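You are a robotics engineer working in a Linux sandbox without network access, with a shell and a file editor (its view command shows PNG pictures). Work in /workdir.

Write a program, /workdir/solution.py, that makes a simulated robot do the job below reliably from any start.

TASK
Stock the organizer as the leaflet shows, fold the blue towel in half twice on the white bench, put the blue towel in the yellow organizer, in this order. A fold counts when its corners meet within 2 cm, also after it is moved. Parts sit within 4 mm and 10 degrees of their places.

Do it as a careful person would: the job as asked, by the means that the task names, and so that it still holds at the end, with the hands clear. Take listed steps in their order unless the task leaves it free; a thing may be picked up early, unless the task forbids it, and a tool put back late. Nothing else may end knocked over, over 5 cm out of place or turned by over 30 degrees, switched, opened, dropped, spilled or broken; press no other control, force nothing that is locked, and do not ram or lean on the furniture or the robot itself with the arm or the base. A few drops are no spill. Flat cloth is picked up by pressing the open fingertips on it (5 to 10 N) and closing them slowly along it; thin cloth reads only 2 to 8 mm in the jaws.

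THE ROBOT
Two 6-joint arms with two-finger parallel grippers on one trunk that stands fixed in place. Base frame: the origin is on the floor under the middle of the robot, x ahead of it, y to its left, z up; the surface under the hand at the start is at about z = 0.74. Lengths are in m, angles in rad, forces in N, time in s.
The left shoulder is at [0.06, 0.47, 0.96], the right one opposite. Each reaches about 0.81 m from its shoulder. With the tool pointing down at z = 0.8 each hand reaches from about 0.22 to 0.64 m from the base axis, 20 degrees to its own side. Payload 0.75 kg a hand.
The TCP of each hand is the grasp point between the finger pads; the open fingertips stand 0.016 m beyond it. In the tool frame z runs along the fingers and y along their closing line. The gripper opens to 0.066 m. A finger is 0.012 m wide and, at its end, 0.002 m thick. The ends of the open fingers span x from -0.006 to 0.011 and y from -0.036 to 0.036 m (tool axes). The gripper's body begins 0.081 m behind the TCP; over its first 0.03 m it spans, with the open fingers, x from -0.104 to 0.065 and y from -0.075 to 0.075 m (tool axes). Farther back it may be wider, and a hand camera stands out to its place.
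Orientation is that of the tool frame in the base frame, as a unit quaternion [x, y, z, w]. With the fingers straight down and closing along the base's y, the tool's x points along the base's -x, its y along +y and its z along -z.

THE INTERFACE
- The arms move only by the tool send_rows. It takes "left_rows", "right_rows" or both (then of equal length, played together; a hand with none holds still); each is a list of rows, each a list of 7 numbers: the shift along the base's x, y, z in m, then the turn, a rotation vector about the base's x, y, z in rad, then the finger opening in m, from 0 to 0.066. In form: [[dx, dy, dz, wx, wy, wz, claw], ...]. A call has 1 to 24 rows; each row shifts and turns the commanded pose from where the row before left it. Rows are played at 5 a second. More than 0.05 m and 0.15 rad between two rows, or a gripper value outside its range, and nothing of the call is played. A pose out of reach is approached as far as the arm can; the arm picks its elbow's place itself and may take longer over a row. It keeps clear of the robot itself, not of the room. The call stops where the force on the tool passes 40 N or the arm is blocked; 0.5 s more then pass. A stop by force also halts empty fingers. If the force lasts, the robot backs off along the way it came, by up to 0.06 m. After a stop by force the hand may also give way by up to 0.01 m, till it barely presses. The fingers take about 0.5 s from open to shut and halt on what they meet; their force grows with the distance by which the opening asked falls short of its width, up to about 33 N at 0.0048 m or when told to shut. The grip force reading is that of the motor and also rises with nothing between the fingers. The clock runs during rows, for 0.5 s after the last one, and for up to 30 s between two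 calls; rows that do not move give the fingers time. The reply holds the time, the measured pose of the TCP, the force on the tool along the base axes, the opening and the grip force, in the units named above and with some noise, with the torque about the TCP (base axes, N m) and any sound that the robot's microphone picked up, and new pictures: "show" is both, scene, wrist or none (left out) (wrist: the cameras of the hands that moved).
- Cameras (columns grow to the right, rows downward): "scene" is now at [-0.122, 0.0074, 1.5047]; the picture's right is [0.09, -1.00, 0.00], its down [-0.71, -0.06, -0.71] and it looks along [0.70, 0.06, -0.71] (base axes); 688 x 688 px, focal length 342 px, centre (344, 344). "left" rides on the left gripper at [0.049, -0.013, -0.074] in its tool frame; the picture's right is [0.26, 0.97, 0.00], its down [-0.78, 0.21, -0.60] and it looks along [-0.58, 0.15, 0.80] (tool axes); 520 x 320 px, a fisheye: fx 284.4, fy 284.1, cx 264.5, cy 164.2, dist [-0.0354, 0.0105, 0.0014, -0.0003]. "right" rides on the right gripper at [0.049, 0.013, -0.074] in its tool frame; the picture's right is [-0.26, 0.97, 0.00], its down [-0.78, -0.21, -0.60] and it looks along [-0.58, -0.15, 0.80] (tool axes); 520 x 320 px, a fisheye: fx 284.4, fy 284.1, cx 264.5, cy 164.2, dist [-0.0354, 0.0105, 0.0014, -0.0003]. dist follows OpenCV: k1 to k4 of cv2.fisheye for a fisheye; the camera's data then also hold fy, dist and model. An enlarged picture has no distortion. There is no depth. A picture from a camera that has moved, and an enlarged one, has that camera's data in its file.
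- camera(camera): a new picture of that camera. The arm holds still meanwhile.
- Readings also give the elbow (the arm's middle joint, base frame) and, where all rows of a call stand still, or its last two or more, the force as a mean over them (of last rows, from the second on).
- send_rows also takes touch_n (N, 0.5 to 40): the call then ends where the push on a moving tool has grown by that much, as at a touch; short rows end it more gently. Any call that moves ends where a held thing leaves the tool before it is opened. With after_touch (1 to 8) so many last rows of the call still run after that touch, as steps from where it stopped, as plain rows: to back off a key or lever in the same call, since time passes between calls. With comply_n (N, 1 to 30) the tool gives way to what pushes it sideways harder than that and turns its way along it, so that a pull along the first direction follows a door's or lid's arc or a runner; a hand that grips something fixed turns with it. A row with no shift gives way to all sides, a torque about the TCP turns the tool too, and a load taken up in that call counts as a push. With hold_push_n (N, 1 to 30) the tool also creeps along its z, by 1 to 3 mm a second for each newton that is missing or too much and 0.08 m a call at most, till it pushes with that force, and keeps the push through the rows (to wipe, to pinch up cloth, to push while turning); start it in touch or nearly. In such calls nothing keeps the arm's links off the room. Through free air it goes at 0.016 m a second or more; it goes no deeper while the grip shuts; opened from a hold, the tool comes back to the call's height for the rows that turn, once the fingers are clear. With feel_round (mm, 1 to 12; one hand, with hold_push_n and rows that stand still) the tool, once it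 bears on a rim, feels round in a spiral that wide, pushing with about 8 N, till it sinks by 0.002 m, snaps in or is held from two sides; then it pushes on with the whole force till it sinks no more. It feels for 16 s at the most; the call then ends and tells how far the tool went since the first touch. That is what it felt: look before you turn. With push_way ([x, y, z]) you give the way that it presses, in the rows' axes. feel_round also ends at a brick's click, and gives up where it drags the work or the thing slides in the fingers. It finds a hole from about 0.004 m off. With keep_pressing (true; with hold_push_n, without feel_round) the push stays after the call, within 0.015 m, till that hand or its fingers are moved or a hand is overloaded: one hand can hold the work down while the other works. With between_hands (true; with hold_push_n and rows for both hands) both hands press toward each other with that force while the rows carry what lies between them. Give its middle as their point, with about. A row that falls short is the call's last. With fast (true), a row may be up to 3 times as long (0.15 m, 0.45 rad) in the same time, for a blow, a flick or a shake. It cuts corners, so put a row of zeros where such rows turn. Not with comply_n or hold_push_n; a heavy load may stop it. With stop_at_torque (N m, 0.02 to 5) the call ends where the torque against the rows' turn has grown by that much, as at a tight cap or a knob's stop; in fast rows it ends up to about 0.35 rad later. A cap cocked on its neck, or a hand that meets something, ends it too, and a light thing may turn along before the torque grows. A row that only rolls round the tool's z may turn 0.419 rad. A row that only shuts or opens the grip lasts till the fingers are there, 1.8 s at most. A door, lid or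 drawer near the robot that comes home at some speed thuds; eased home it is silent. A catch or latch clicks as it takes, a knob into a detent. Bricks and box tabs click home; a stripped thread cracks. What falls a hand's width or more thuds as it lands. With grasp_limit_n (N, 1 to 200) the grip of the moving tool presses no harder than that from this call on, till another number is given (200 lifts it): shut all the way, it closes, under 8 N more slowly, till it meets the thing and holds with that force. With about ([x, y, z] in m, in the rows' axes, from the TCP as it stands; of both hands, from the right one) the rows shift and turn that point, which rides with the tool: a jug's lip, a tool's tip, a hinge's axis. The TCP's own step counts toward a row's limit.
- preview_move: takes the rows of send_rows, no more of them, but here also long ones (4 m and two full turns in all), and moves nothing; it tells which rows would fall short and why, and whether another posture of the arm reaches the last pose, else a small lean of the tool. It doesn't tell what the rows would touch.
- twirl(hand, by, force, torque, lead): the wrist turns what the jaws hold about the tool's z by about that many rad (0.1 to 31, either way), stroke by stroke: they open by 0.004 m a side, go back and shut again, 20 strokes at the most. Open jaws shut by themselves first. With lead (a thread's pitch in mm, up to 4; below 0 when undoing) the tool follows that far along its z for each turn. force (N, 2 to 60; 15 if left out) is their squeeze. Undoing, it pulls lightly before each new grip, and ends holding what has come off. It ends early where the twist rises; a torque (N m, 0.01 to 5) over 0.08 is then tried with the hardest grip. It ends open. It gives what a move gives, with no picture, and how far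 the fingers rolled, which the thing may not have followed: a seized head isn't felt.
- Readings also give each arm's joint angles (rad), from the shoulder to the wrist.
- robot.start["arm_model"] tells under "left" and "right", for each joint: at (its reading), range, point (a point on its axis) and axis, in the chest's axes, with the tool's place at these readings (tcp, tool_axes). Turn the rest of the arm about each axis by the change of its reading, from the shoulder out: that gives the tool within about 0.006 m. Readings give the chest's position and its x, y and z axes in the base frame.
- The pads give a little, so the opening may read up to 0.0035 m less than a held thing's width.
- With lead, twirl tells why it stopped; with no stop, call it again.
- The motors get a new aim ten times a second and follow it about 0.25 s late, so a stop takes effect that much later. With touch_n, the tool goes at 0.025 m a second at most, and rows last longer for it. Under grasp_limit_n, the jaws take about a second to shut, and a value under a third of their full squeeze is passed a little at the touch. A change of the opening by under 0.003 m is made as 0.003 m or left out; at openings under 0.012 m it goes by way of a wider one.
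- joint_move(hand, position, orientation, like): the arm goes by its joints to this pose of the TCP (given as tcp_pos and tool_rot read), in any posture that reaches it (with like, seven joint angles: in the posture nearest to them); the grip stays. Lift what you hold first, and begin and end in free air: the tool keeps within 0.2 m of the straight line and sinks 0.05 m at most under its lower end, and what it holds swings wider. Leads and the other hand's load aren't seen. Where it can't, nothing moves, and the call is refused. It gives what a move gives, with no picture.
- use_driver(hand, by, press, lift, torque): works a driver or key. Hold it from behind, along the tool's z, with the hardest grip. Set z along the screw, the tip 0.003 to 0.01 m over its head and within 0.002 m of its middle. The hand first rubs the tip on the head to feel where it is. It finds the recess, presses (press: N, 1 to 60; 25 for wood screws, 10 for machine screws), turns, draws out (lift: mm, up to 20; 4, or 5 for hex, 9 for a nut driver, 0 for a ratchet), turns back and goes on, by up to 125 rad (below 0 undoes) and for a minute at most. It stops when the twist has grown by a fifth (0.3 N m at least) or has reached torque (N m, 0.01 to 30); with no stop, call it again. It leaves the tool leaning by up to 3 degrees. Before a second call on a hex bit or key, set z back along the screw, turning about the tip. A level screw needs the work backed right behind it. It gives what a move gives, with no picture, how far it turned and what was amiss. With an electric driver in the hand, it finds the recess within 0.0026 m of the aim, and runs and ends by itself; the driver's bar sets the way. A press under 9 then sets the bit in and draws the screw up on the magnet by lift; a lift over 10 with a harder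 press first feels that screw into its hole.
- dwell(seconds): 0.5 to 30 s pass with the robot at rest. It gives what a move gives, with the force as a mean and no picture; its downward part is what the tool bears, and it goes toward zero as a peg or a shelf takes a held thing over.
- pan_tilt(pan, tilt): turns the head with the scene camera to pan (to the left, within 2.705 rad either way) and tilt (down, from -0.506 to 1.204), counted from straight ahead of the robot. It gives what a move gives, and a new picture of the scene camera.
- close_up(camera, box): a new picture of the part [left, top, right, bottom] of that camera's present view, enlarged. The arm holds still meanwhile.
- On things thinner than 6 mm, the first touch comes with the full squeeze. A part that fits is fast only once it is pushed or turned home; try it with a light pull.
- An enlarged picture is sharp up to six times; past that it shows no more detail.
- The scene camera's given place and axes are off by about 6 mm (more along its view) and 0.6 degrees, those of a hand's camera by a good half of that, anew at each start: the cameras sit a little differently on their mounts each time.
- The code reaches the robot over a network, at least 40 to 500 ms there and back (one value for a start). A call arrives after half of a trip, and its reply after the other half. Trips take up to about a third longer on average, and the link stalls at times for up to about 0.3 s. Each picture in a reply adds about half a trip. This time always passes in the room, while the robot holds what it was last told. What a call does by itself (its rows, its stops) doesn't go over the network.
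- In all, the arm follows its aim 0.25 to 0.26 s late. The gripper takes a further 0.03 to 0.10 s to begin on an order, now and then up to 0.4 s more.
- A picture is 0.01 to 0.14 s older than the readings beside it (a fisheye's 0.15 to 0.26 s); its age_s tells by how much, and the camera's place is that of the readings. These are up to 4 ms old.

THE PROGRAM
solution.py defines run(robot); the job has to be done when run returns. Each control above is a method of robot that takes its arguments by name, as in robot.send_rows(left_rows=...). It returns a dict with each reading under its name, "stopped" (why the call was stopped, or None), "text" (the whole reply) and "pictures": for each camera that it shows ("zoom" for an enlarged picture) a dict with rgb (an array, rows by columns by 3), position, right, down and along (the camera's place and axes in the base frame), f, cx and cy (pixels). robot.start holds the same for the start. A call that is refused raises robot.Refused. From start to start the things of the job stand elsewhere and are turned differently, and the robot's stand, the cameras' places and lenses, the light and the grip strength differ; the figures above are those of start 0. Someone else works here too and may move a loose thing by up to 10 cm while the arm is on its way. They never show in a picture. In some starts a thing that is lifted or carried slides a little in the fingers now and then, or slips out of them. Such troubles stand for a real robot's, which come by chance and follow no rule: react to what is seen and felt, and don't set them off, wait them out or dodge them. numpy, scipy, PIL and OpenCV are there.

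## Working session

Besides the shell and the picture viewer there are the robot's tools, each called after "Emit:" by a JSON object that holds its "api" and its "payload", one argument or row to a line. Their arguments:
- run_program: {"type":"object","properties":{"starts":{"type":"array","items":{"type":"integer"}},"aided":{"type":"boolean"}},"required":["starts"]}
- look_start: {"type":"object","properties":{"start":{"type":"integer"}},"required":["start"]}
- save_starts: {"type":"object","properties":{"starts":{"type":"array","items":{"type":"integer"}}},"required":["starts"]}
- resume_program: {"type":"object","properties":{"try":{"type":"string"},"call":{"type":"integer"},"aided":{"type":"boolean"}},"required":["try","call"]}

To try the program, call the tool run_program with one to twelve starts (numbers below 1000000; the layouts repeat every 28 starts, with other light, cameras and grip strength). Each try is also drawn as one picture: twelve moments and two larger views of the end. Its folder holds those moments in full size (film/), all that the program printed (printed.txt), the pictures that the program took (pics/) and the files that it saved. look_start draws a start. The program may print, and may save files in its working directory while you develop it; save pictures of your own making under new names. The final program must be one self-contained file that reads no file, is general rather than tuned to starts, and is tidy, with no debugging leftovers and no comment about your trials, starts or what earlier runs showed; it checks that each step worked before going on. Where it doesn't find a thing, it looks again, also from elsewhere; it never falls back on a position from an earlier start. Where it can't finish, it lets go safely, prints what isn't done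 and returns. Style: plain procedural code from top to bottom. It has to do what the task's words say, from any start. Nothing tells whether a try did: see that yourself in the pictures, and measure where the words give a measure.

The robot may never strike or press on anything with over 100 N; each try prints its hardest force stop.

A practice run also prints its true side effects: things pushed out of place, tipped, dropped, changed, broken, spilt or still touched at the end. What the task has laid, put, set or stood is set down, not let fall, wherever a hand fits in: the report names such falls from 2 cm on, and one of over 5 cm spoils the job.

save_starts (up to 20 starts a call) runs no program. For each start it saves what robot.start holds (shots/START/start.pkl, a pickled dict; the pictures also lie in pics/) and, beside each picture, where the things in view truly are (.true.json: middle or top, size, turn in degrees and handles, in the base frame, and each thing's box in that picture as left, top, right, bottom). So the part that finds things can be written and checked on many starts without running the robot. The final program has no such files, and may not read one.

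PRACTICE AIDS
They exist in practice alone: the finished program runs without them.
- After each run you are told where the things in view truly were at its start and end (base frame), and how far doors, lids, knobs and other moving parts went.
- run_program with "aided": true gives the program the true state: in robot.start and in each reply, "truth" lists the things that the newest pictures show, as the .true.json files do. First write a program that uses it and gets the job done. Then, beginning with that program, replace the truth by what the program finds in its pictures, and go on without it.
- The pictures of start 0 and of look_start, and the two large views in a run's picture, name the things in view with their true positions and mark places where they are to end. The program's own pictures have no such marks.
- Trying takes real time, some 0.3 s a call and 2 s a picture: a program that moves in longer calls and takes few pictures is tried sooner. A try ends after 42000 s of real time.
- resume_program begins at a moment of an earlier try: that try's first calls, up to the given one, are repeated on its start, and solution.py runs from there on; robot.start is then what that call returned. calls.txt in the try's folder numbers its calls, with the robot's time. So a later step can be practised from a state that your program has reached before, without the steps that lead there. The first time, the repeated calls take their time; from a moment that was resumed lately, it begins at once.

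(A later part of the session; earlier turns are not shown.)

```bash
cd /workdir/dev; sed -n 260,447p p2_see.py
```

```text
        _, score, _, (column, row) = cv2.minMaxLoc(cv2.matchTemplate(likeness, pattern, cv2.TM_CCORR))
        matches.append((score / np.abs(pattern).sum(), *(grid[row, column, :2] - patch[0, 0]), yaw))
    score, *rough = max(matches)
    if len(in_state('seated')) < 4:
        pose, contrast = fit_holes(view, np.array(rough), 0.012)
        return None if score < 0.3 else pose if contrast > 0.15 else np.array(rough)
    best = (0.45, None)
    for yaw in rough[2] + np.arange(4) * np.pi / 2:
        score, *rough = max(match for match in matches if abs(wrap(match[3] - yaw)) < 0.3)
        pose, shown = fit_bores(view, np.array(rough))
        best = max(best, (score + 0.3 * shown, pose), key=lambda fit: fit[0])
    return best[1]


def find_leaflet(views):
    """Finds the shadow under the leaflet's lower edge."""
    best = (0,)
    for yaw in np.radians(np.arange(-24, 24.1, 0.5)):
        grid = (level_grid((0, 0), 0.45, 0.002)[110:-110] - BENCH * UP) @ rot_z(yaw).T + [0.72, -0.08, BENCH]
        light = np.max([sample(view, grid, view['colour'])[..., 2] for view in views], axis=0)
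        step = np.clip(light[2:] - light[:-2], -0.15, 0.15) * (light[2:] > 0.6) * (light[:-2] > 0.3)
        along = cv2.blur(step, (210, 1), borderType=cv2.BORDER_CONSTANT)
        _, score, _, (column, row) = cv2.minMaxLoc(along - 0.25 * np.maximum(grid[1:-1, :, 0] - 0.7, 0))
        best = max(best, (score, *grid[row, column, :2], yaw))
    if best[0] > 0.05:
        LEAFLET['pose'] = np.array(best[1:])
    return best[0] > 0.05


# ---------------------------------------------------------------- finding nipples

def nipple_outline(nipple, middle, axis, margin=0.0):
    frame = nipple_axes(middle + [0.3, 0.5, 0.7], middle, axis)[0]
    rings = [ring(way * nipple['length'] / 2, nipple['radius'] + margin, range(0, 360, 20)) for way in (-1, 0, 1)]
    return middle + np.vstack(rings) @ frame


def without(view, nipples):
    """The view with these nipples blanked out."""
    return blanked(view, [nipple_outline(nipple, nipple['middle'], nipple['axis'], 0.0012)
                          for nipple in nipples if nipple['state'] != 'lost'])


def nipple_axes(eye, middles, axes):
    """Each nipple's axis toward the end that faces the eye, the way across it to the eye, and the way to its side."""
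    toward = unit(eye - middles)
    facing = (toward * axes).sum(-1, keepdims=True)
    axes = axes * np.where(facing < 0, -1, 1)
    front = unit(toward - np.abs(facing) * axes)
    return np.stack([axes, front, np.cross(axes, front)], -2), np.abs(facing)


def ring(along, radius, degrees):
    return [(along, radius * np.cos(angle), radius * np.sin(angle)) for angle in np.radians(degrees)]


def nipple_pattern(nipple):
    """Points on and round a nipple, how each counts when pale, yellow, dark or grey, and if it is on the end face."""
    half, radius, brass = nipple['length'] / 2, nipple['radius'], nipple['kind'] == 'brass'
    body = (-1, 1, -0.6, -0.6) if brass else (-1, -1, 1, -0.2)
    thread = body if brass else (-0.4, -1, -0.4, 1)
    round_it = (0.7, -0.5, 0, 0.5) if brass else (0.7, 0, -0.5, 0.2)
    parts = [(ring(half, 0.7 * nipple['bore'], range(0, 360, 45)) + ring(half, 0, [0, 0]), (-1, -0.6, 1, -0.6), 1),
             (ring(half, (radius + nipple['bore']) / 2, range(0, 360, 45)), (0, 1, -0.5, 0) if brass else (-1, -1, 1, 0.3), 1),
             (ring(half, radius + 0.002, range(90, 271, 30)), round_it, 1),
             (ring(-half - 0.001, radius + 0.002, range(-60, 61, 20)), round_it, 0)]
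    for along in (0.003 - half, 0.011 - half, half - 0.011, half - 0.004):
        parts.append((ring(along, radius, (-45, 0, 45)), thread, 0))
    for along in np.linspace(0.017 - half, half - 0.017, 4):
        parts.append((ring(along, radius, (-50, 0, 50)), body, 0))
    for along in np.linspace(0.003 - half, half - 0.003, 6):
        parts.append((ring(along, radius + 0.002, (-90, 90)), round_it, 0))
    return [np.array([part[k] if k else point for part in parts for point in part[0]]) for k in range(3)]


def nipple_scores(views, nipple, middles, axes):
    """How well the nipple fits the pictures in each of these poses, from -1 to about 0.8."""
    local, worth, on_end = nipple_pattern(nipple)
    parts, total, weight = np.column_stack([worth[:, 0] <= 0, worth[:, 0] > 0]).astype(float), 0, 0
    for view in views:
        frames, facing = nipple_axes(view['pos'], middles, axes)
        classes = sample(view, middles[:, None] + local @ frames, view['classes'])
        shown = np.where(on_end, ramp(facing, 0.1, 0.5), ramp(facing, 1, 0.85))
        total = total + (shown * (classes * worth).sum(2)) @ parts
        weight = weight + (shown * classes.sum(2)) @ parts
    return total / np.maximum(weight, [25, 12]) @ [0.7, 0.3]


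def nipple_edges(view, nipple, middles, axes):
    """How sharply a nipple's rims, the ends of its threads and its sides show in a picture, for each of these poses."""
    half, radius, front = nipple['length'] / 2, nipple['radius'], range(-60, 61, 10)
    arcs = np.array(ring(half, radius - 0.0004, range(0, 360, 15)) + ring(half, nipple['bore'], range(0, 360, 15))
                    + ring(half - THREAD, radius, front) + ring(THREAD - half, radius, front) + ring(-half, radius - 0.0004, front))
    sides = np.vstack([ring(along, radius, (-80, 80)) for along in np.linspace(0.002 - half, half - 0.004, 14)])
    frames = nipple_axes(view['pos'], middles, axes)[0]
    points = middles[:, None] + np.vstack([arcs, sides]) @ frames
    tangents = np.vstack([np.cross([1, 0, 0], arcs), 0 * sides + [1, 0, 0]]) @ frames
    change, seen = edge_strength(view, points, 0.0005 * unit(np.cross(tangents, points - view['pos'])))
    return (np.sqrt(np.minimum(norm(change), 0.6)) * seen).sum(1) / np.maximum(seen.sum(1), 30)


def resting(nipple, rows):
    """The middles and axes for rows of x, y (standing, also in a hole) or x, y, heading (lying)."""
    if rows.shape[1] == 3:
        return np.column_stack([rows[:, :2], ground(rows) + nipple['radius']]), np.column_stack([heading(rows[:, 2]).T, 0 * rows[:, 2]])
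    feet = np.where(norm(in_organizer(rows)[:, None] - HOLES).min(1) < 0.007, FLOOR, ground(rows))
    return np.column_stack([rows, feet + nipple['length'] / 2]), np.tile(UP, (len(rows), 1))


def row_of(nipple):
    return nipple['middle'][:2] if nipple['axis'][2] > 0.7 else np.r_[nipple['middle'][:2], bearing(nipple['axis'])]


def rest_at(nipple, row):
    middles, axes = resting(nipple, row[None])
    nipple.update(state='loose', middle=middles[0], axis=axes[0])


def fit_resting(views, nipple, row, step=0.002):
    return climb(lambda rows: nipple_scores(views, nipple, *resting(nipple, rows)), row, [step, step, 0.08][:len(row)], 3)


def likelihood(views, nipple, rows):
    """The score of resting places, less what speaks against them."""
    missed = sum(norm(rows[:, :2] - place) < 0.025 for place in nipple['not_at'])
    return nipple_scores(views, nipple, *resting(nipple, rows)) - 0.12 * missed


def sharpness(views, nipple, row):
    """How sharply the nipple's edges show near a resting place, in the view that shows them best."""
    return max(climb(lambda rows: nipple_edges(view, nipple, *resting(nipple, rows)), row, [0.001, 0.001, 0.03][:len(row)], 2)[1]
               for view in views)


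def best_place(views, nipple, lying):
    """Where on the bench or in the tray the nipple fits the pictures best: a row for resting, and its score."""
    grid = level_grid((0.55, -0.15), 0.54, 0.004)[45:-45]
    grid[..., 2] = ground(grid)
    body = np.array((-1, 1, -0.3, -0.3) if nipple['kind'] == 'brass' else (-1, -1, 0.7, 0.7), np.float32)
    bore = np.array((-1, -0.3, 1, -0.3), np.float32)
    probes = [(nipple['radius'], body)] if lying else [(nipple['length'], bore), (0.6 * nipple['length'], body), (0.01, body)]
    votes = sum(sample(view, grid + height * UP, view['classes']) @ worth for view in views for height, worth in probes)
    votes = cv2.GaussianBlur(votes, (0, 0), 1) - cv2.blur(votes, (11, 11))
    peaks = (votes == cv2.dilate(votes, np.ones((3, 3)))) & (bench_margin(grid) > 0)
    peaks &= np.minimum(*(norm(grid - shoulder) for shoulder in SHOULDER.values())) < 0.8
    places = np.vstack([grid[peaks][np.argsort(-votes[peaks])[:70]], on_organizer(HOLES, 0)])[:, None, :2]
    if lying:
        places = places @ np.eye(2, 3) + [(*share * nipple['length'] * heading(angle), angle)
                                          for share in np.arange(-0.45, 0.46, 0.15) for angle in np.arange(0, np.pi, 0.2)]
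    else:
        places = places + level_grid((0.002, 0.002), 0.004, 0.004)[..., :2].reshape(-1, 2)
    rough = likelihood(views, nipple, np.vstack(places)).reshape(places.shape[:2])
    best = (places[0, 0], 0)
    for k in np.argsort(-rough.max(1))[:30]:
        if rough[k].max() > best[1] - 0.12:
            row = fit_resting(views, nipple, places[k, np.argmax(rough[k])])[0]
            score = likelihood(views, nipple, row[None])[0]
            if score > max(best[1], 0.33):
                best = max(best, (row, score + min(sharpness(views, nipple, row) - 0.6, 0)), key=lambda fit: fit[1])
    return best


def find_nipples(views, postures):
    """Looks for the lost nipples, taking the best fit first and blanking it out for the others."""
    views, fits = [without(view, NIPPLES) for view in views], {}
    while True:
        lost = [nipple for nipple in NIPPLES if nipple['state'] == 'lost']
        for nipple in lost:
            row, score = fits.get(nipple['name'], (None, 1))
            if row is None or likelihood(views, nipple, row[None])[0] < max(score - 0.05, 0.55):
                fits[nipple['name']] = max((best_place(views, nipple, posture == 'lying') for posture in postures),
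                                           key=lambda fit: fit[1])
        nipple = max(lost, key=lambda nipple: fits[nipple['name']][1], default=None)
        if nipple is None or fits[nipple['name']][1] < 0.33:
            return
        rest_at(nipple, fits[nipple['name']][0])
        for view in views:
            view.update(without(view, [nipple]))


def fit_closely(view, nipple):
    """Fits a resting nipple in a hand's picture. Returns its row and a score, which is over 1 if it is really there."""
    def score(rows):
        poses = resting(nipple, rows)
        return nipple_scores([view], nipple, *poses) + 2 * nipple_edges(view, nipple, *poses)

    row = fit_resting([view], nipple, row_of(nipple))[0]
    return climb(score, row, [0.001, 0.001, 0.03][:len(row)], 4)
```

```bash
cd /workdir/dev; grep -n "^def " p3_stock.py p5_towel.py; cat org_t2.py; cat pick.py
```

```text
p3_stock.py:12:def gripper_points(opening):
p3_stock.py:20:def height_map(but=None):
p3_stock.py:37:def widened(heights, margin):
p3_stock.py:41:def height_at(heights, points):
p3_stock.py:46:def sunk(heights, points, positions, axes):
p3_stock.py:52:def travel(robot, hand, goal, heights, load=(), grip=None):
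p3_stock.py:73:def park(robot, hand):
p3_stock.py:79:def look_pose(hand, near, nipple, points, worth, opening, load=None):
p3_stock.py:104:def point_of(hand, point):
p3_stock.py:110:def lift(robot, hand, height, step=0.006):
p3_stock.py:115:def lower(robot, hand, point, depth):
p3_stock.py:122:def aim(robot, hand, point, target, within, way=UP):
p3_stock.py:150:def opening_for(nipple):
p3_stock.py:154:def frames_of(nipple):
p3_stock.py:161:def grasps(hand, nipple, middle, frames, layers):
p3_stock.py:181:def carry_plan(hand, picks, puts, then):
p3_stock.py:187:def free_spots(heights, room):
p3_stock.py:193:def plan_move(nipple, aside=False):
p3_stock.py:221:def next_move():
p3_stock.py:242:def place_organizer(pose):
p3_stock.py:249:def in_state(state):
p3_stock.py:253:def look_over_bench(robot):
p3_stock.py:270:def in_its_hole(view, nipple):
p3_stock.py:276:def check_nipples(robot, views):
p3_stock.py:292:def search_nipples(robot, hand_views):
p3_stock.py:314:def foot_of(nipple, held):
p3_stock.py:319:def fit_held(view, pose, nipple, held):
p3_stock.py:339:def upright_at(nipple, held, axes, foot):
p3_stock.py:346:def look_at_held(robot, hand, nipple, held):
p3_stock.py:362:def holding(hand, nipple):
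p3_stock.py:366:def take(robot, nipple, plan, hand_views):
p3_stock.py:400:def let_go_of(robot, hand, nipple, state):
p3_stock.py:406:def stand(robot, hand, nipple, held, axes, spot):
p3_stock.py:420:def lay(robot, hand, nipple, held, pose):
p3_stock.py:428:def rake(robot, nipple):
p3_stock.py:447:def sinks_in(robot, hand, foot, target):
p3_stock.py:476:def measure_hole(robot, hand, nipple, held, axes):
p3_stock.py:495:def seat(robot, hand, nipple, held, axes):
p3_stock.py:527:def move_nipple(robot, nipple, plan, hand_views):
p3_stock.py:548:def stock_organizer(robot, hand_views):
p5_towel.py:12:def is_blue(rgb):
p5_towel.py:17:def area_of(outline):
p5_towel.py:21:def centre_of(outline):
p5_towel.py:26:def towel_outline(camera):
p5_towel.py:43:def outline_corners(outline):
p5_towel.py:65:def edge_length(pair):
p5_towel.py:69:def frame_of(pair):
p5_towel.py:75:def box_of(outline):
p5_towel.py:81:def fit_sides(outline):
p5_towel.py:99:def side_lengths(corners):
p5_towel.py:104:def look_at_towel(robot):
p5_towel.py:122:def corner_in(camera, corner, within=0.025):
p5_towel.py:134:def edge_in(camera, point, front, level=CLOTH):
p5_towel.py:142:def stack_spread(camera, corner, inward, level):
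p5_towel.py:165:def spread_at(robot, corners, k, level=CLOTH):
p5_towel.py:180:def leaning(hand, point, axes, toward, angles, tip=None):
p5_towel.py:188:def reaching(hand, point, yaw, lean=0, pitch=0, toward=None, most=1.2, tip=None):
p5_towel.py:197:def level_tips(hand, point, yaw, lean=0, most=0.8):
p5_towel.py:203:def effort(hand, pose):
p5_towel.py:207:def rolled(pose, yaw, angle):
p5_towel.py:213:def tips(hand):
p5_towel.py:217:def holds_cloth(hand):
p5_towel.py:221:def follow_on(robot, paths, **options):
p5_towel.py:235:def hover(robot, grips, show='wrist'):
p5_towel.py:251:def press_down(robot, grips, within=None):
p5_towel.py:271:def bear_down(robot, grips, push):
p5_towel.py:287:def rub(robot, goals, push, step=0.007):
p5_towel.py:305:def raise_tips(robot, hands, height):
p5_towel.py:310:def leave_cloth(robot, hands):
p5_towel.py:321:def let_go(robot, hands, opening=0.03):
p5_towel.py:326:def close_on_cloth(robot, grips, push=7, step=0.007, shut=0):
p5_towel.py:338:def gather(robot, grips, push, shut=0):
p5_towel.py:353:def gather_twofold(robot, hand, grip):
p5_towel.py:360:def clear_of_other(hand, pose):
p5_towel.py:364:def grip_yaw(hand, corner, turn, across=False):
p5_towel.py:380:def can_take(hand, corner, turn):
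p5_towel.py:386:def nip(robot, hand, corner, turn):
p5_towel.py:409:def pinch(robot, hand, corner, turn, inset=0.026, opening=OPEN):
p5_towel.py:423:def take_corner(robot, hand, corner, turn):
p5_towel.py:430:def take_top_corner(robot, hand, corner, turn):
p5_towel.py:435:def cloth_path(hand, points):
p5_towel.py:446:def lead_cloth(robot, ways, step=0.03):
p5_towel.py:460:def smooth_out(robot, hands):
p5_towel.py:472:def shove(robot, point, end, turn, level=CLOTH):
p5_towel.py:500:def hands_gap(left, right):
p5_towel.py:505:def wheel(robot, middle, axis, half, place, turn):
p5_towel.py:537:def room_at(points):
p5_towel.py:542:def worth_trying(outline):
p5_towel.py:548:def within_reach(hand, points):
p5_towel.py:552:def trail(body, way, lengths):
p5_towel.py:560:def possible_drags(hand, hull, centre, corner):
p5_towel.py:575:def carried(drag, points):
p5_towel.py:579:def plan_drag(outline):
p5_towel.py:610:def drag_towel(robot, drag):
p5_towel.py:628:def turn_for(pair):
p5_towel.py:632:def best_pair(outline):
p5_towel.py:647:def corner_again(robot, corner):
p5_towel.py:655:def take_anywhere(robot, outline, take):
p5_towel.py:678:def other_hand(hand):
p5_towel.py:682:def take_second(robot, hand, corners):
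p5_towel.py:693:def fold_corner():
p5_towel.py:699:def hang_out(robot, hand, place, way):
p5_towel.py:714:def take_lowest(robot, hand):
p5_towel.py:735:def span():
p5_towel.py:739:def lead_edge(robot, stations, width, y, step=0.03, twists=None):
p5_towel.py:755:def hanging_twists(hands):
p5_towel.py:766:def hang_taut(robot, widest, twists):
p5_towel.py:787:def near_edge(y):
p5_towel.py:791:def gap_in_front():
p5_towel.py:796:def lay_over_edge(robot, hang, width, y, beyond, pitch=0, twists=None):
p5_towel.py:813:def lay_corners(robot, hands):
p5_towel.py:820:def holders(robot):
p5_towel.py:828:def set_towel_down(robot):
p5_towel.py:836:def lies_well(outline):
p5_towel.py:847:def laid_size(outline):
p5_towel.py:854:def lay_by_edge(robot, newly):
p5_towel.py:861:def lay_by_diagonal(robot):
p5_towel.py:871:def take_next_corner(robot):
p5_towel.py:884:def spread_towel(robot):
p5_towel.py:921:def pull_clear(robot, outline):
import sys; sys.path.insert(0,'/workdir/dev')
from org_t import *
fb=S.fit_bores; LOG=[]
def fit_bores(v,p):
    r=fb(v,p); LOG.append(r[1]); return r
S.fit_bores=fit_bores
for x in S.NIPPLES: x['state']='seated'
first={1026:357,2001:520,2004:387,2007:399,2010:462,2013:404,2016:381,2019:597,2022:477,2025:528,2028:364}
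for run in ['128_start1026']+['129_start%d'%s for s in range(2001,2029,3)]:
    Z=setup(run); ref=meta(Z[sorted(Z)[3]]); f0=first[int(run[-4:])]
    ns=[]
    for n in sorted(Z):
        if (f0<=n<f0+32 or n>max(Z)-32) and meta(Z[n])['f']<1300:
            c=S.scene_camera(load(Z[n]),np.zeros(6)); mid=S.on_level(c['pos'],S.rays(c,np.array([344.,344])))
            if mid[1]<0.1 and not (abs(mid[0]-0.38)<0.04 and mid[1]<-0.38): ns.append(n)
    print(run)
    for n in ns[:4]+ns[4:][-4:]:
        v,e=view(Z[n]); LOG.clear(); p=S.find_organizer(v)
        if p is None: print('  ',n,None,np.array(LOG)); continue
        S.place_organizer(p)
        txt=''
        if n+3 in Z and meta(Z[n+3])['f']>1500 and abs(meta(Z[n])['cx']-ref['cx'])<1:
            b=view(Z[n+3])[0]; txt=np.array([S.bore_shows(b,x,S.level_grid(S.seat_of(x),0.0045,0.001,S.FLOOR+x['length']).reshape(-1,3)).max() for x in S.NIPPLES]).min().round(2),((fb(b,p)[0]-p)*1000).round(1)
        print('  ',n,(p*1000).round(1),np.array(LOG),*txt)
import sys; sys.path.insert(0,'/workdir/dev')
from tidy_io import *
import sol_129 as S
size,cols,half=int(sys.argv[1]),int(sys.argv[2]),float(sys.argv[3])
S.TOP['inward']=np.array([[1,0],[0,1],[0,-1.]]); S.TOP['edges']=np.array([0.2,-0.5,-0.9])
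np.set_printoptions(precision=1,suppress=True,linewidth=200)
ims=[]
for spec in sys.argv[4:]:
    run,ns=spec.split(':')
    run=glob.glob(f'/workdir/runs/1[23]?_start{run}')[-1].split('/')[-1]
    P={n:(k,f) for n,k,f in pics(run)}
    for n in map(int,ns.split(',')):
        k,f=P[n]; p=load(f); im=p['rgb']
        if k=='zoom' and p['f']<3000:
            cam=S.scene_camera(p,np.zeros(6)); o=S.towel_outline(cam)
            c,missing,crooked=S.fit_sides(o)
            if c is not None: print(run,n,'sides',S.side_lengths(c)*1000,'missing',missing*1000,'crooked %.1f'%(crooked*1000),'flat_half',S.flat_half(o) is not None)
            im=S.sample(cam,S.level_grid(S.box_of(o)[0],half,2*half/size)[:size,:size])[::-1,::-1]
        im=cv2.resize(np.ascontiguousarray(im),(size,size),interpolation=cv2.INTER_AREA)[...,::-1].copy()
        cv2.putText(im,f'{run[-4:]}:{n}',(2,14),0,0.5,(0,0,255),1); ims.append(im)
while len(ims)%cols: ims.append(0*ims[0])
cv2.imwrite('/workdir/view/a.png',np.vstack([np.hstack(ims[i:i+cols]) for i in range(0,len(ims),cols)]))
```

```bash
cd /workdir/dev; sed -n 240,313p p3_stock.py; sed -n 100,178p p5_towel.py; sed -n 213,360p p5_towel.py
```

```text
# ---------------------------------------------------------------- keeping track of the things

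def place_organizer(pose):
    ORGANIZER['pose'] = pose
    for nipple in NIPPLES:
        if nipple['state'] == 'seated':
            nipple['middle'] = seat_of(nipple)


def in_state(state):
    return [nipple for nipple in NIPPLES if nipple['state'] == state]


def look_over_bench(robot):
    """Parks the arms and finds the organizer, the leaflet and the towel with the scene camera. Returns its views."""
    for hand in ARM:
        park(robot, hand)
    for middle, half in (((0.55, 0.03), 0.31), ((0.5, 0.0), 0.45), ((0.5, -0.1), 0.26)):
        views = [scene_look(robot, middle, half), scene_look(robot, (0.66, -0.36), 0.26), scene_look(robot, (0.38, -0.42), 0.26)]
        pose = find_organizer(views[0])
        if pose is not None and find_leaflet(views[:2]):
            break
    else:
        raise GiveUp('the organizer or the leaflet is not to be seen')
    if not in_state('seated') or organizer_gap(organizer_corners(pose)).max() > 0.015:
        place_organizer(pose)
    TOP['towel'] = is_blue(sample(views[0], MAP + 0.02 * UP)) & (bench_margin(MAP) > 0.03)
    return views


def in_its_hole(view, nipple):
    """Whether the nipple's bore shows over its hole, at the height of its top."""
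    tops = level_grid(seat_of(nipple), 0.0045, 0.001, FLOOR + nipple['length']).reshape(-1, 3)
    return bore_shows(view, nipple, tops).max() > 0.55


def check_nipples(robot, views):
    """Counts the nipples as lost that don't show where they are thought to be. Returns a view of the organizer."""
    block = scene_look(robot, on_organizer([-0.09, 0], 0), 0.18, 0.054)
    keep_views([block], 'b')
    for nipple in in_state('seated'):
        if not in_its_hole(block, nipple):
            nipple['state'] = 'lost'
    for nipple in in_state('loose'):
        others = [other for other in NIPPLES if other is not nipple]
        score = fit_resting([without(bench_only(view), others) for view in views], nipple, row_of(nipple))[1]
        log('   check', nipple['name'], '%.2f' % score)
        if score < 0.15:
            nipple['state'] = 'lost'
    return block


def search_nipples(robot, hand_views):
    """Looks for the lost nipples, on the bare bench first, from the head and then from the hands."""
    views = look_over_bench(robot)
    views = [bench_only(view) for view in views + [check_nipples(robot, views)] + hand_views]
    known = [np.vstack([at(corner, z) for corner in organizer_corners() for z in (BENCH, WALL + 0.004)])]
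    if TOP['towel'].any():
        known.append(np.vstack([MAP[TOP['towel']] + [0, y, z] for y, z in ((0.012, 0), (-0.012, 0), (0, 0.03))]))
    for hand, poses in ((None, []), ('right', [pair[1] for pair in SURVEY[::2]]), ('left', [pair[0] for pair in SURVEY[6:]])):
        if in_state('lost'):
            for pose in poses:
                travel(robot, hand, (np.add(pose[:3], [-0.02, 0, 0.02]), tool(*pose[3:])), height_map(), grip=OPEN)
                views.append(bench_only(hand_look(robot, hand)))
            if hand:
                park(robot, hand)
            keep_views(views)
            find_nipples([blanked(view, known) for view in views], ['standing', 'lying'])
            find_nipples(views, ['standing', 'lying'])
    for nipple in in_state('loose'):
        if norm(nipple['middle'] - seat_of(nipple)) < 0.007 and nipple['axis'][2] > 0.7:
            nipple.update(state='seated', middle=seat_of(nipple))


    """The lengths of the near, right, far and left side."""
    return norm(corners - np.roll(corners, 1, 0))


def look_at_towel(robot):
    """The towel's outline in the scene camera's view."""
    stand_aside(robot)
    middle = at(TOWEL['middle'], CLOTH)
    for half in (0.25, 0.36, 0.6, 0.3):
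        camera = scene_zoom(robot, middle, half)
        outline = towel_outline(camera)
        if outline is not None:
            middle = at(centre_of(outline), CLOTH)
            pixels = project(camera, np.column_stack([outline, np.full(len(outline), CLOTH)]))
            if pixels.min() > 4 and (pixels.max(0) < np.subtract(camera['rgb'].shape[1::-1], 5)).all():
                TOWEL['middle'] = middle[:2]
                TOWEL['camera'] = camera  #dev
                learn_offset(outline)  #dev
                return outline
    raise GiveUp('the towel is not to be seen')


def corner_in(camera, corner, within=0.025):
    """Where a camera shows this corner, or None."""
    grid = level_grid(corner['point'], within + 0.007, 0.0005, CLOTH)
    blue = cv2.morphologyEx(is_blue(sample(camera, grid)).astype(np.uint8), cv2.MORPH_OPEN, np.ones((3, 3)))
    shifts = grid[blue > 0, :2] - corner['point']
    if len(shifts) < 200:
        return None
    depth = shifts @ corner['inward'] + 0.3 * np.abs(cross(shifts, corner['inward']))
    shift = shifts[depth < depth.min() + 0.001].mean(0)
    return corner['point'] + shift if norm(shift) < within else None


def edge_in(camera, point, front, level=CLOTH):
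    """How far beyond a point a camera shows the towel's edge that faces this heading. Or None."""
    steps = np.stack(np.meshgrid(np.arange(0.025, -0.025, -0.0005), np.arange(-0.025, 0.025, 0.001)), -1)
    blue = is_blue(sample(camera, on_organizer(steps, level, np.r_[point, front])))
    rows = blue.any(1) & ~blue[:, 0]
    return np.percentile(steps[0, np.argmax(blue[rows], 1), 0], 70) if rows.sum() > 15 else None


def stack_spread(camera, corner, inward, level):
    """How far apart a camera shows the layers at a corner of the folded towel, along its two sides:
    from the steps in the outline, and from the dark lines that edges draw on the layers under them."""
    steps = np.stack(np.meshgrid(*[np.arange(-0.03, 0.07, 0.0005)] * 2, indexing='ij'), -1)
    patch = sample(camera, on_organizer(steps, level, np.r_[corner, inward - np.pi / 4]))
    balanced = patch * (WHITE['scene'].mean() / WHITE['scene']) ** 0.8
    blue = cv2.morphologyEx(is_blue(balanced).astype(np.uint8), cv2.MORPH_CLOSE, np.ones((5, 5)))
    if blue.mean() < 0.1:
        return np.full(2, np.inf)
    rim = max(cv2.findContours(blue, cv2.RETR_EXTERNAL, cv2.CHAIN_APPROX_NONE)[0], key=cv2.contourArea)[:, 0, ::-1].astype(float)
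    rim = sum(np.roll(rim if area_of(rim) > 0 else rim[::-1], shift, 0) for shift in (-1, 0, 1)) / 3
    ahead, behind = unit(np.roll(rim, -7, 0) - rim), unit(np.roll(rim, 7, 0) - rim)
    found = rim[(cross(ahead, behind) > 0) & ((ahead * behind).sum(1) > -0.77) & (rim.max(1) < 190)]
    if not len(found):
        return np.full(2, np.inf)
    grey, inmost = cv2.GaussianBlur(patch.sum(2).astype(np.float32), (0, 0), 0.8), found.max(0)
    for axis, shape in enumerate(((1, 9), (9, 1))):
        dark = cv2.blur(cv2.morphologyEx(grey, cv2.MORPH_BLACKHAT, np.ones(shape)) / grey.clip(1), shape)
        dark = np.moveaxis((dark > 0.08) & (blue > 0), axis, 0)[min(int(found[:, axis].max()) + 16, 190):][:50]
        inmost[1 - axis] = max(inmost[1 - axis], np.median((dark * np.arange(len(blue))).max(1)))
    return 0.0005 * (inmost - found.min(0))


def spread_at(robot, corners, k, level=CLOTH):
    """How far apart the layers lie at one of the four corners, along the side that follows it and the one before it."""
    inward = bearing(unit(corners[[(k + 1) % 4, k - 1]] - corners[k]).sum(0))
    camera = scene_zoom(robot, at(corners[k] + 0.028 * heading(inward), level), 0.075)
    dump(camera, 'stack'); log('   stack', k, stack_spread(camera, corners[k], inward, level).round(3))
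    return stack_spread(camera, corners[k], inward, level)


# ---------------------------------------------------------------- handling cloth

GENTLY = 0.0018    # the opening asked for on several layers, which the full squeeze would press out of the fingers
BODY_RIMS = np.array([np.add(middle, np.multiply(half, (x, y, 1))) for middle, half in BODY for x in (-1, 1)
                      for y in np.linspace(-1, 1, int(half[1] / 0.012) + 1)])

def tips(hand):
    return point_of(hand, ARM[hand]['tip'])


def holds_cloth(hand):
    return 'tip' in ARM[hand] and ARM[hand]['width'] > max(0.0008, ARM[hand]['grip'] + 0.0002)


def follow_on(robot, paths, **options):
    """Follows the paths to their ends, also where the joints' friction is read as a force or the arms stand in each other's way."""
    count, done = max(map(len, paths.values())), 0
    paths = {hand: [tcp(hand)] + path + path[-1:] * (count - len(path)) for hand, path in paths.items()}
    for _ in range(3):
        reply = follow(robot, {hand: path[done + 1:] for hand, path in paths.items()}, **options)
        if not reply['stopped']:
            if max(norm(path[-1][0] - tcp(hand)[0]) for hand, path in paths.items()) < 0.05:
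                break
            part_arms(robot)
        done = min(np.argmin(sum(norm([pose[0] for pose in path] - tcp(hand)[0]) for hand, path in paths.items())), count - 1)
    return reply


def hover(robot, grips, show='wrist'):
    """Brings each hand's open fingertips over the pose of its grip. Returns the hands' cameras."""
    paths = {}
    for hand, grip in grips.items():
        (position, axes), path = grip['pose'], [tcp(hand)]
        if norm((path[0][0] - position)[:2]) > 0.05:
            path += line(hand, path[-1], (at(position, 0.89) - 0.03 * axes[:, 2] * [1, 1, 0], axes), 0.048)
        paths[hand] = path[1:] + line(hand, path[-1], (position + 0.035 * UP, axes), 0.048)
        ARM[hand]['grip'] = grip['opening']
    if not show:
        return follow_on(robot, paths)
    pictures = follow_on(robot, {hand: path + path[-1:] * 3 for hand, path in paths.items()}, show=show)['pictures']
    return {hand: hand_camera(pictures[hand], hand, ARM[hand]['read'], ARM[hand]['error']) if hand in pictures
            else hand_view(robot, hand) for hand in grips}


def press_down(robot, grips, within=None):
    """Sets the fingertips down from just over their poses, making up for where the joints' friction leaves them."""
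    poses = {hand: grip['pose'] for hand, grip in grips.items()}
    follow(robot, {hand: line(hand, tcp(hand), (position + (0.005 if within else 0.01) * UP, axes), 0.02)
                   for hand, (position, axes) in poses.items()})
    for hand, (position, axes) in poses.items() if within else ():
        log('    over', mm(tcp(hand)[0] - position))
        aim(robot, hand, low_tip(axes), position + axes @ low_tip(axes), within)
        log('    aimed', mm(tcp(hand)[0] + tcp(hand)[1] @ low_tip(axes) - position - axes @ low_tip(axes)))
    depths = {hand: np.interp(norm(tcp(hand)[0] - SHOULDER[hand]), [0.35, 0.55], [0.004, 0.007]) for hand in grips}
    if within:
        follow(robot, {hand: [(at(tcp(hand)[0], position[2] - depths[hand] / 2), tcp(hand)[1])] for hand, (position, _) in poses.items()})
    else:
        follow(robot, {hand: line(hand, tcp(hand), (position - at(0.5 * (tcp(hand)[0] - position), depths[hand]), axes), 0.007)
                       for hand, (position, axes) in poses.items()})
    for hand, grip in grips.items():
        ARM[hand].update(tip=low_tip(grip['pose'][1]), yaw=grip['yaw'], lean=grip.get('lean', 0), pitch=0, inner=grip.get('inner', 0))
    log('    down', *[(mm(tips(hand) - p - a @ low_tip(a)), mm(turn_between(a, tcp(hand)[1]))) for hand, (p, a) in poses.items()])


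def bear_down(robot, grips, push):
    """Builds up the push under the fingertips and makes up for how the soft arms bend under it, so that both fingers bear alike."""
    for turns, ahead in enumerate((push, 0, 0, 0, 0)):
        commands, slants = {}, []
        for hand, grip in grips.items():
            position, axes = tcp(hand)
            outward = at(unit((position - SHOULDER[hand])[:2]), 0)
            slants.append(axes[2, 1] - grip['pose'][1][2, 1])
            turn = 0.002 * ahead * np.cross(UP, outward) + 1.3 * slants[-1] * np.cross(UP, axes[:, 1])
            commands[hand] = [(-0.0008 * share * ahead * outward, rot(share * turn) @ DOWN) for share in (0, 0.3, 0.6, 1, 1)]
        log('    bear', *[(mm(tips(hand) - grip['pose'][0] - grip['pose'][1] @ ARM[hand]['tip']), mm(slant), int(ARM[hand]['force'][2])) for slant, (hand, grip) in zip(slants, grips.items())])
        if turns > 1 and np.abs(slants).max() < 0.004:
            break
        send(robot, commands, {hand: [ARM[hand]['grip']] * 4 for hand in grips}, hold_push_n=push, push_way=[0, 0, -1])


def rub(robot, goals, push, step=0.007):
    """Moves each hand's fingers slowly to an opening while their tips press and drift by a shift."""
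    start = {hand: ARM[hand]['grip'] for hand in goals}
    shares = np.linspace(0, 1, int(max(abs(opening - start[hand]) for hand, (opening, _) in goals.items()) / step) + 2)
    for _ in range(3):
        shares = np.r_[shares[0], shares[0], shares, 1]
        reply = send(robot, {hand: [(share * at(drift, 0), DOWN) for share in shares] for hand, (_, drift) in goals.items()},
                     {hand: start[hand] + (opening - start[hand]) * shares[1:] for hand, (opening, _) in goals.items()},
                     hold_push_n=push, push_way=[0, 0, -1])
        if not reply['stopped']:
            break
        done = min((ARM[hand]['width'] - start[hand]) / (opening - start[hand]) for hand, (opening, _) in goals.items())
        shares = np.unique(np.r_[shares[shares > done], 1])
    for hand, (opening, _) in goals.items():
        ARM[hand]['slack'][1], ARM[hand]['grip'] = 1, opening
    log('    rubbed', *[(mm(tips(hand)), ARM[hand]['width']) for hand in goals])


def raise_tips(robot, hands, height):
    follow_on(robot, {hand: line(hand, tcp(hand), (tcp(hand)[0] + (BENCH + height - tips(hand)[2]) * UP, tcp(hand)[1]), 0.012)
                      for hand in hands})


def leave_cloth(robot, hands):
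    """Raises the hands, which open wide once they are off the cloth."""
    level = max(tips(hand)[2] for hand in hands) - BENCH
    if min(ARM[hand]['grip'] for hand in hands) < 0.045:
        raise_tips(robot, hands, level + 0.012)
        send(robot, {hand: [ARM[hand]['read']] * 2 for hand in hands}, {hand: [0.05] for hand in hands})
    raise_tips(robot, hands, level + 0.05)
    for hand in hands:
        del ARM[hand]['tip']


def let_go(robot, hands, opening=0.03):
    send(robot, {hand: [ARM[hand]['read']] * 3 for hand in hands}, {hand: [0.012, opening] for hand in hands})
    leave_cloth(robot, hands)


def close_on_cloth(robot, grips, push=7, step=0.007, shut=0):
    """Presses the open fingertips down and closes them slowly. Tells whether all of them hold cloth, and else lets go."""
    press_down(robot, grips)
    rub(robot, {hand: (shut, grip['drift']) for hand, grip in grips.items()}, push, step)
    raise_tips(robot, grips, 0.014)
    log('    closed', *[(hand, ARM[hand]['width'], nearest_true(tips(hand))) for hand in grips])
    if all(ARM[hand]['width'] > shut + 0.0008 for hand in grips):
        return True
    let_go(robot, list(grips))
    return False


def gather(robot, grips, push, shut=0):
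    """Pinches up a ridge midway between each hand's fingertips. Shut in one go, they take a lower layer too."""
    press_down(robot, grips, 0.001)
    bear_down(robot, grips, push)
    for _ in range(3):
        t0 = TRUTH['time']  #dev
        reply = send(robot, {hand: [ARM[hand]['read']] * 2 for hand in grips}, {hand: [shut] for hand in grips})
        log('    shut %.1f' % (TRUTH['time'] - t0), *[(mm(tips(hand) - grip['pose'][0] - grip['pose'][1] @ ARM[hand]['tip']), ARM[hand]['width'], int(ARM[hand]['force'][2])) for hand, grip in grips.items()])
        if not reply['stopped']:
            break
    for hand in grips:
        ARM[hand]['slack'][1], ARM[hand]['grip'] = 1, shut
    raise_tips(robot, grips, 0.008)


def gather_twofold(robot, hand, grip):
    """Pinches up both layers. Tells whether the fingers hold enough for that."""
    gather(robot, {hand: grip}, 19, GENTLY)
    log('   seed', hand, gathers(), [ARM[hand]['width'] for hand in ARM])
    return ARM[hand]['width'] > GENTLY + 0.001


def clear_of_other(hand, pose):
```

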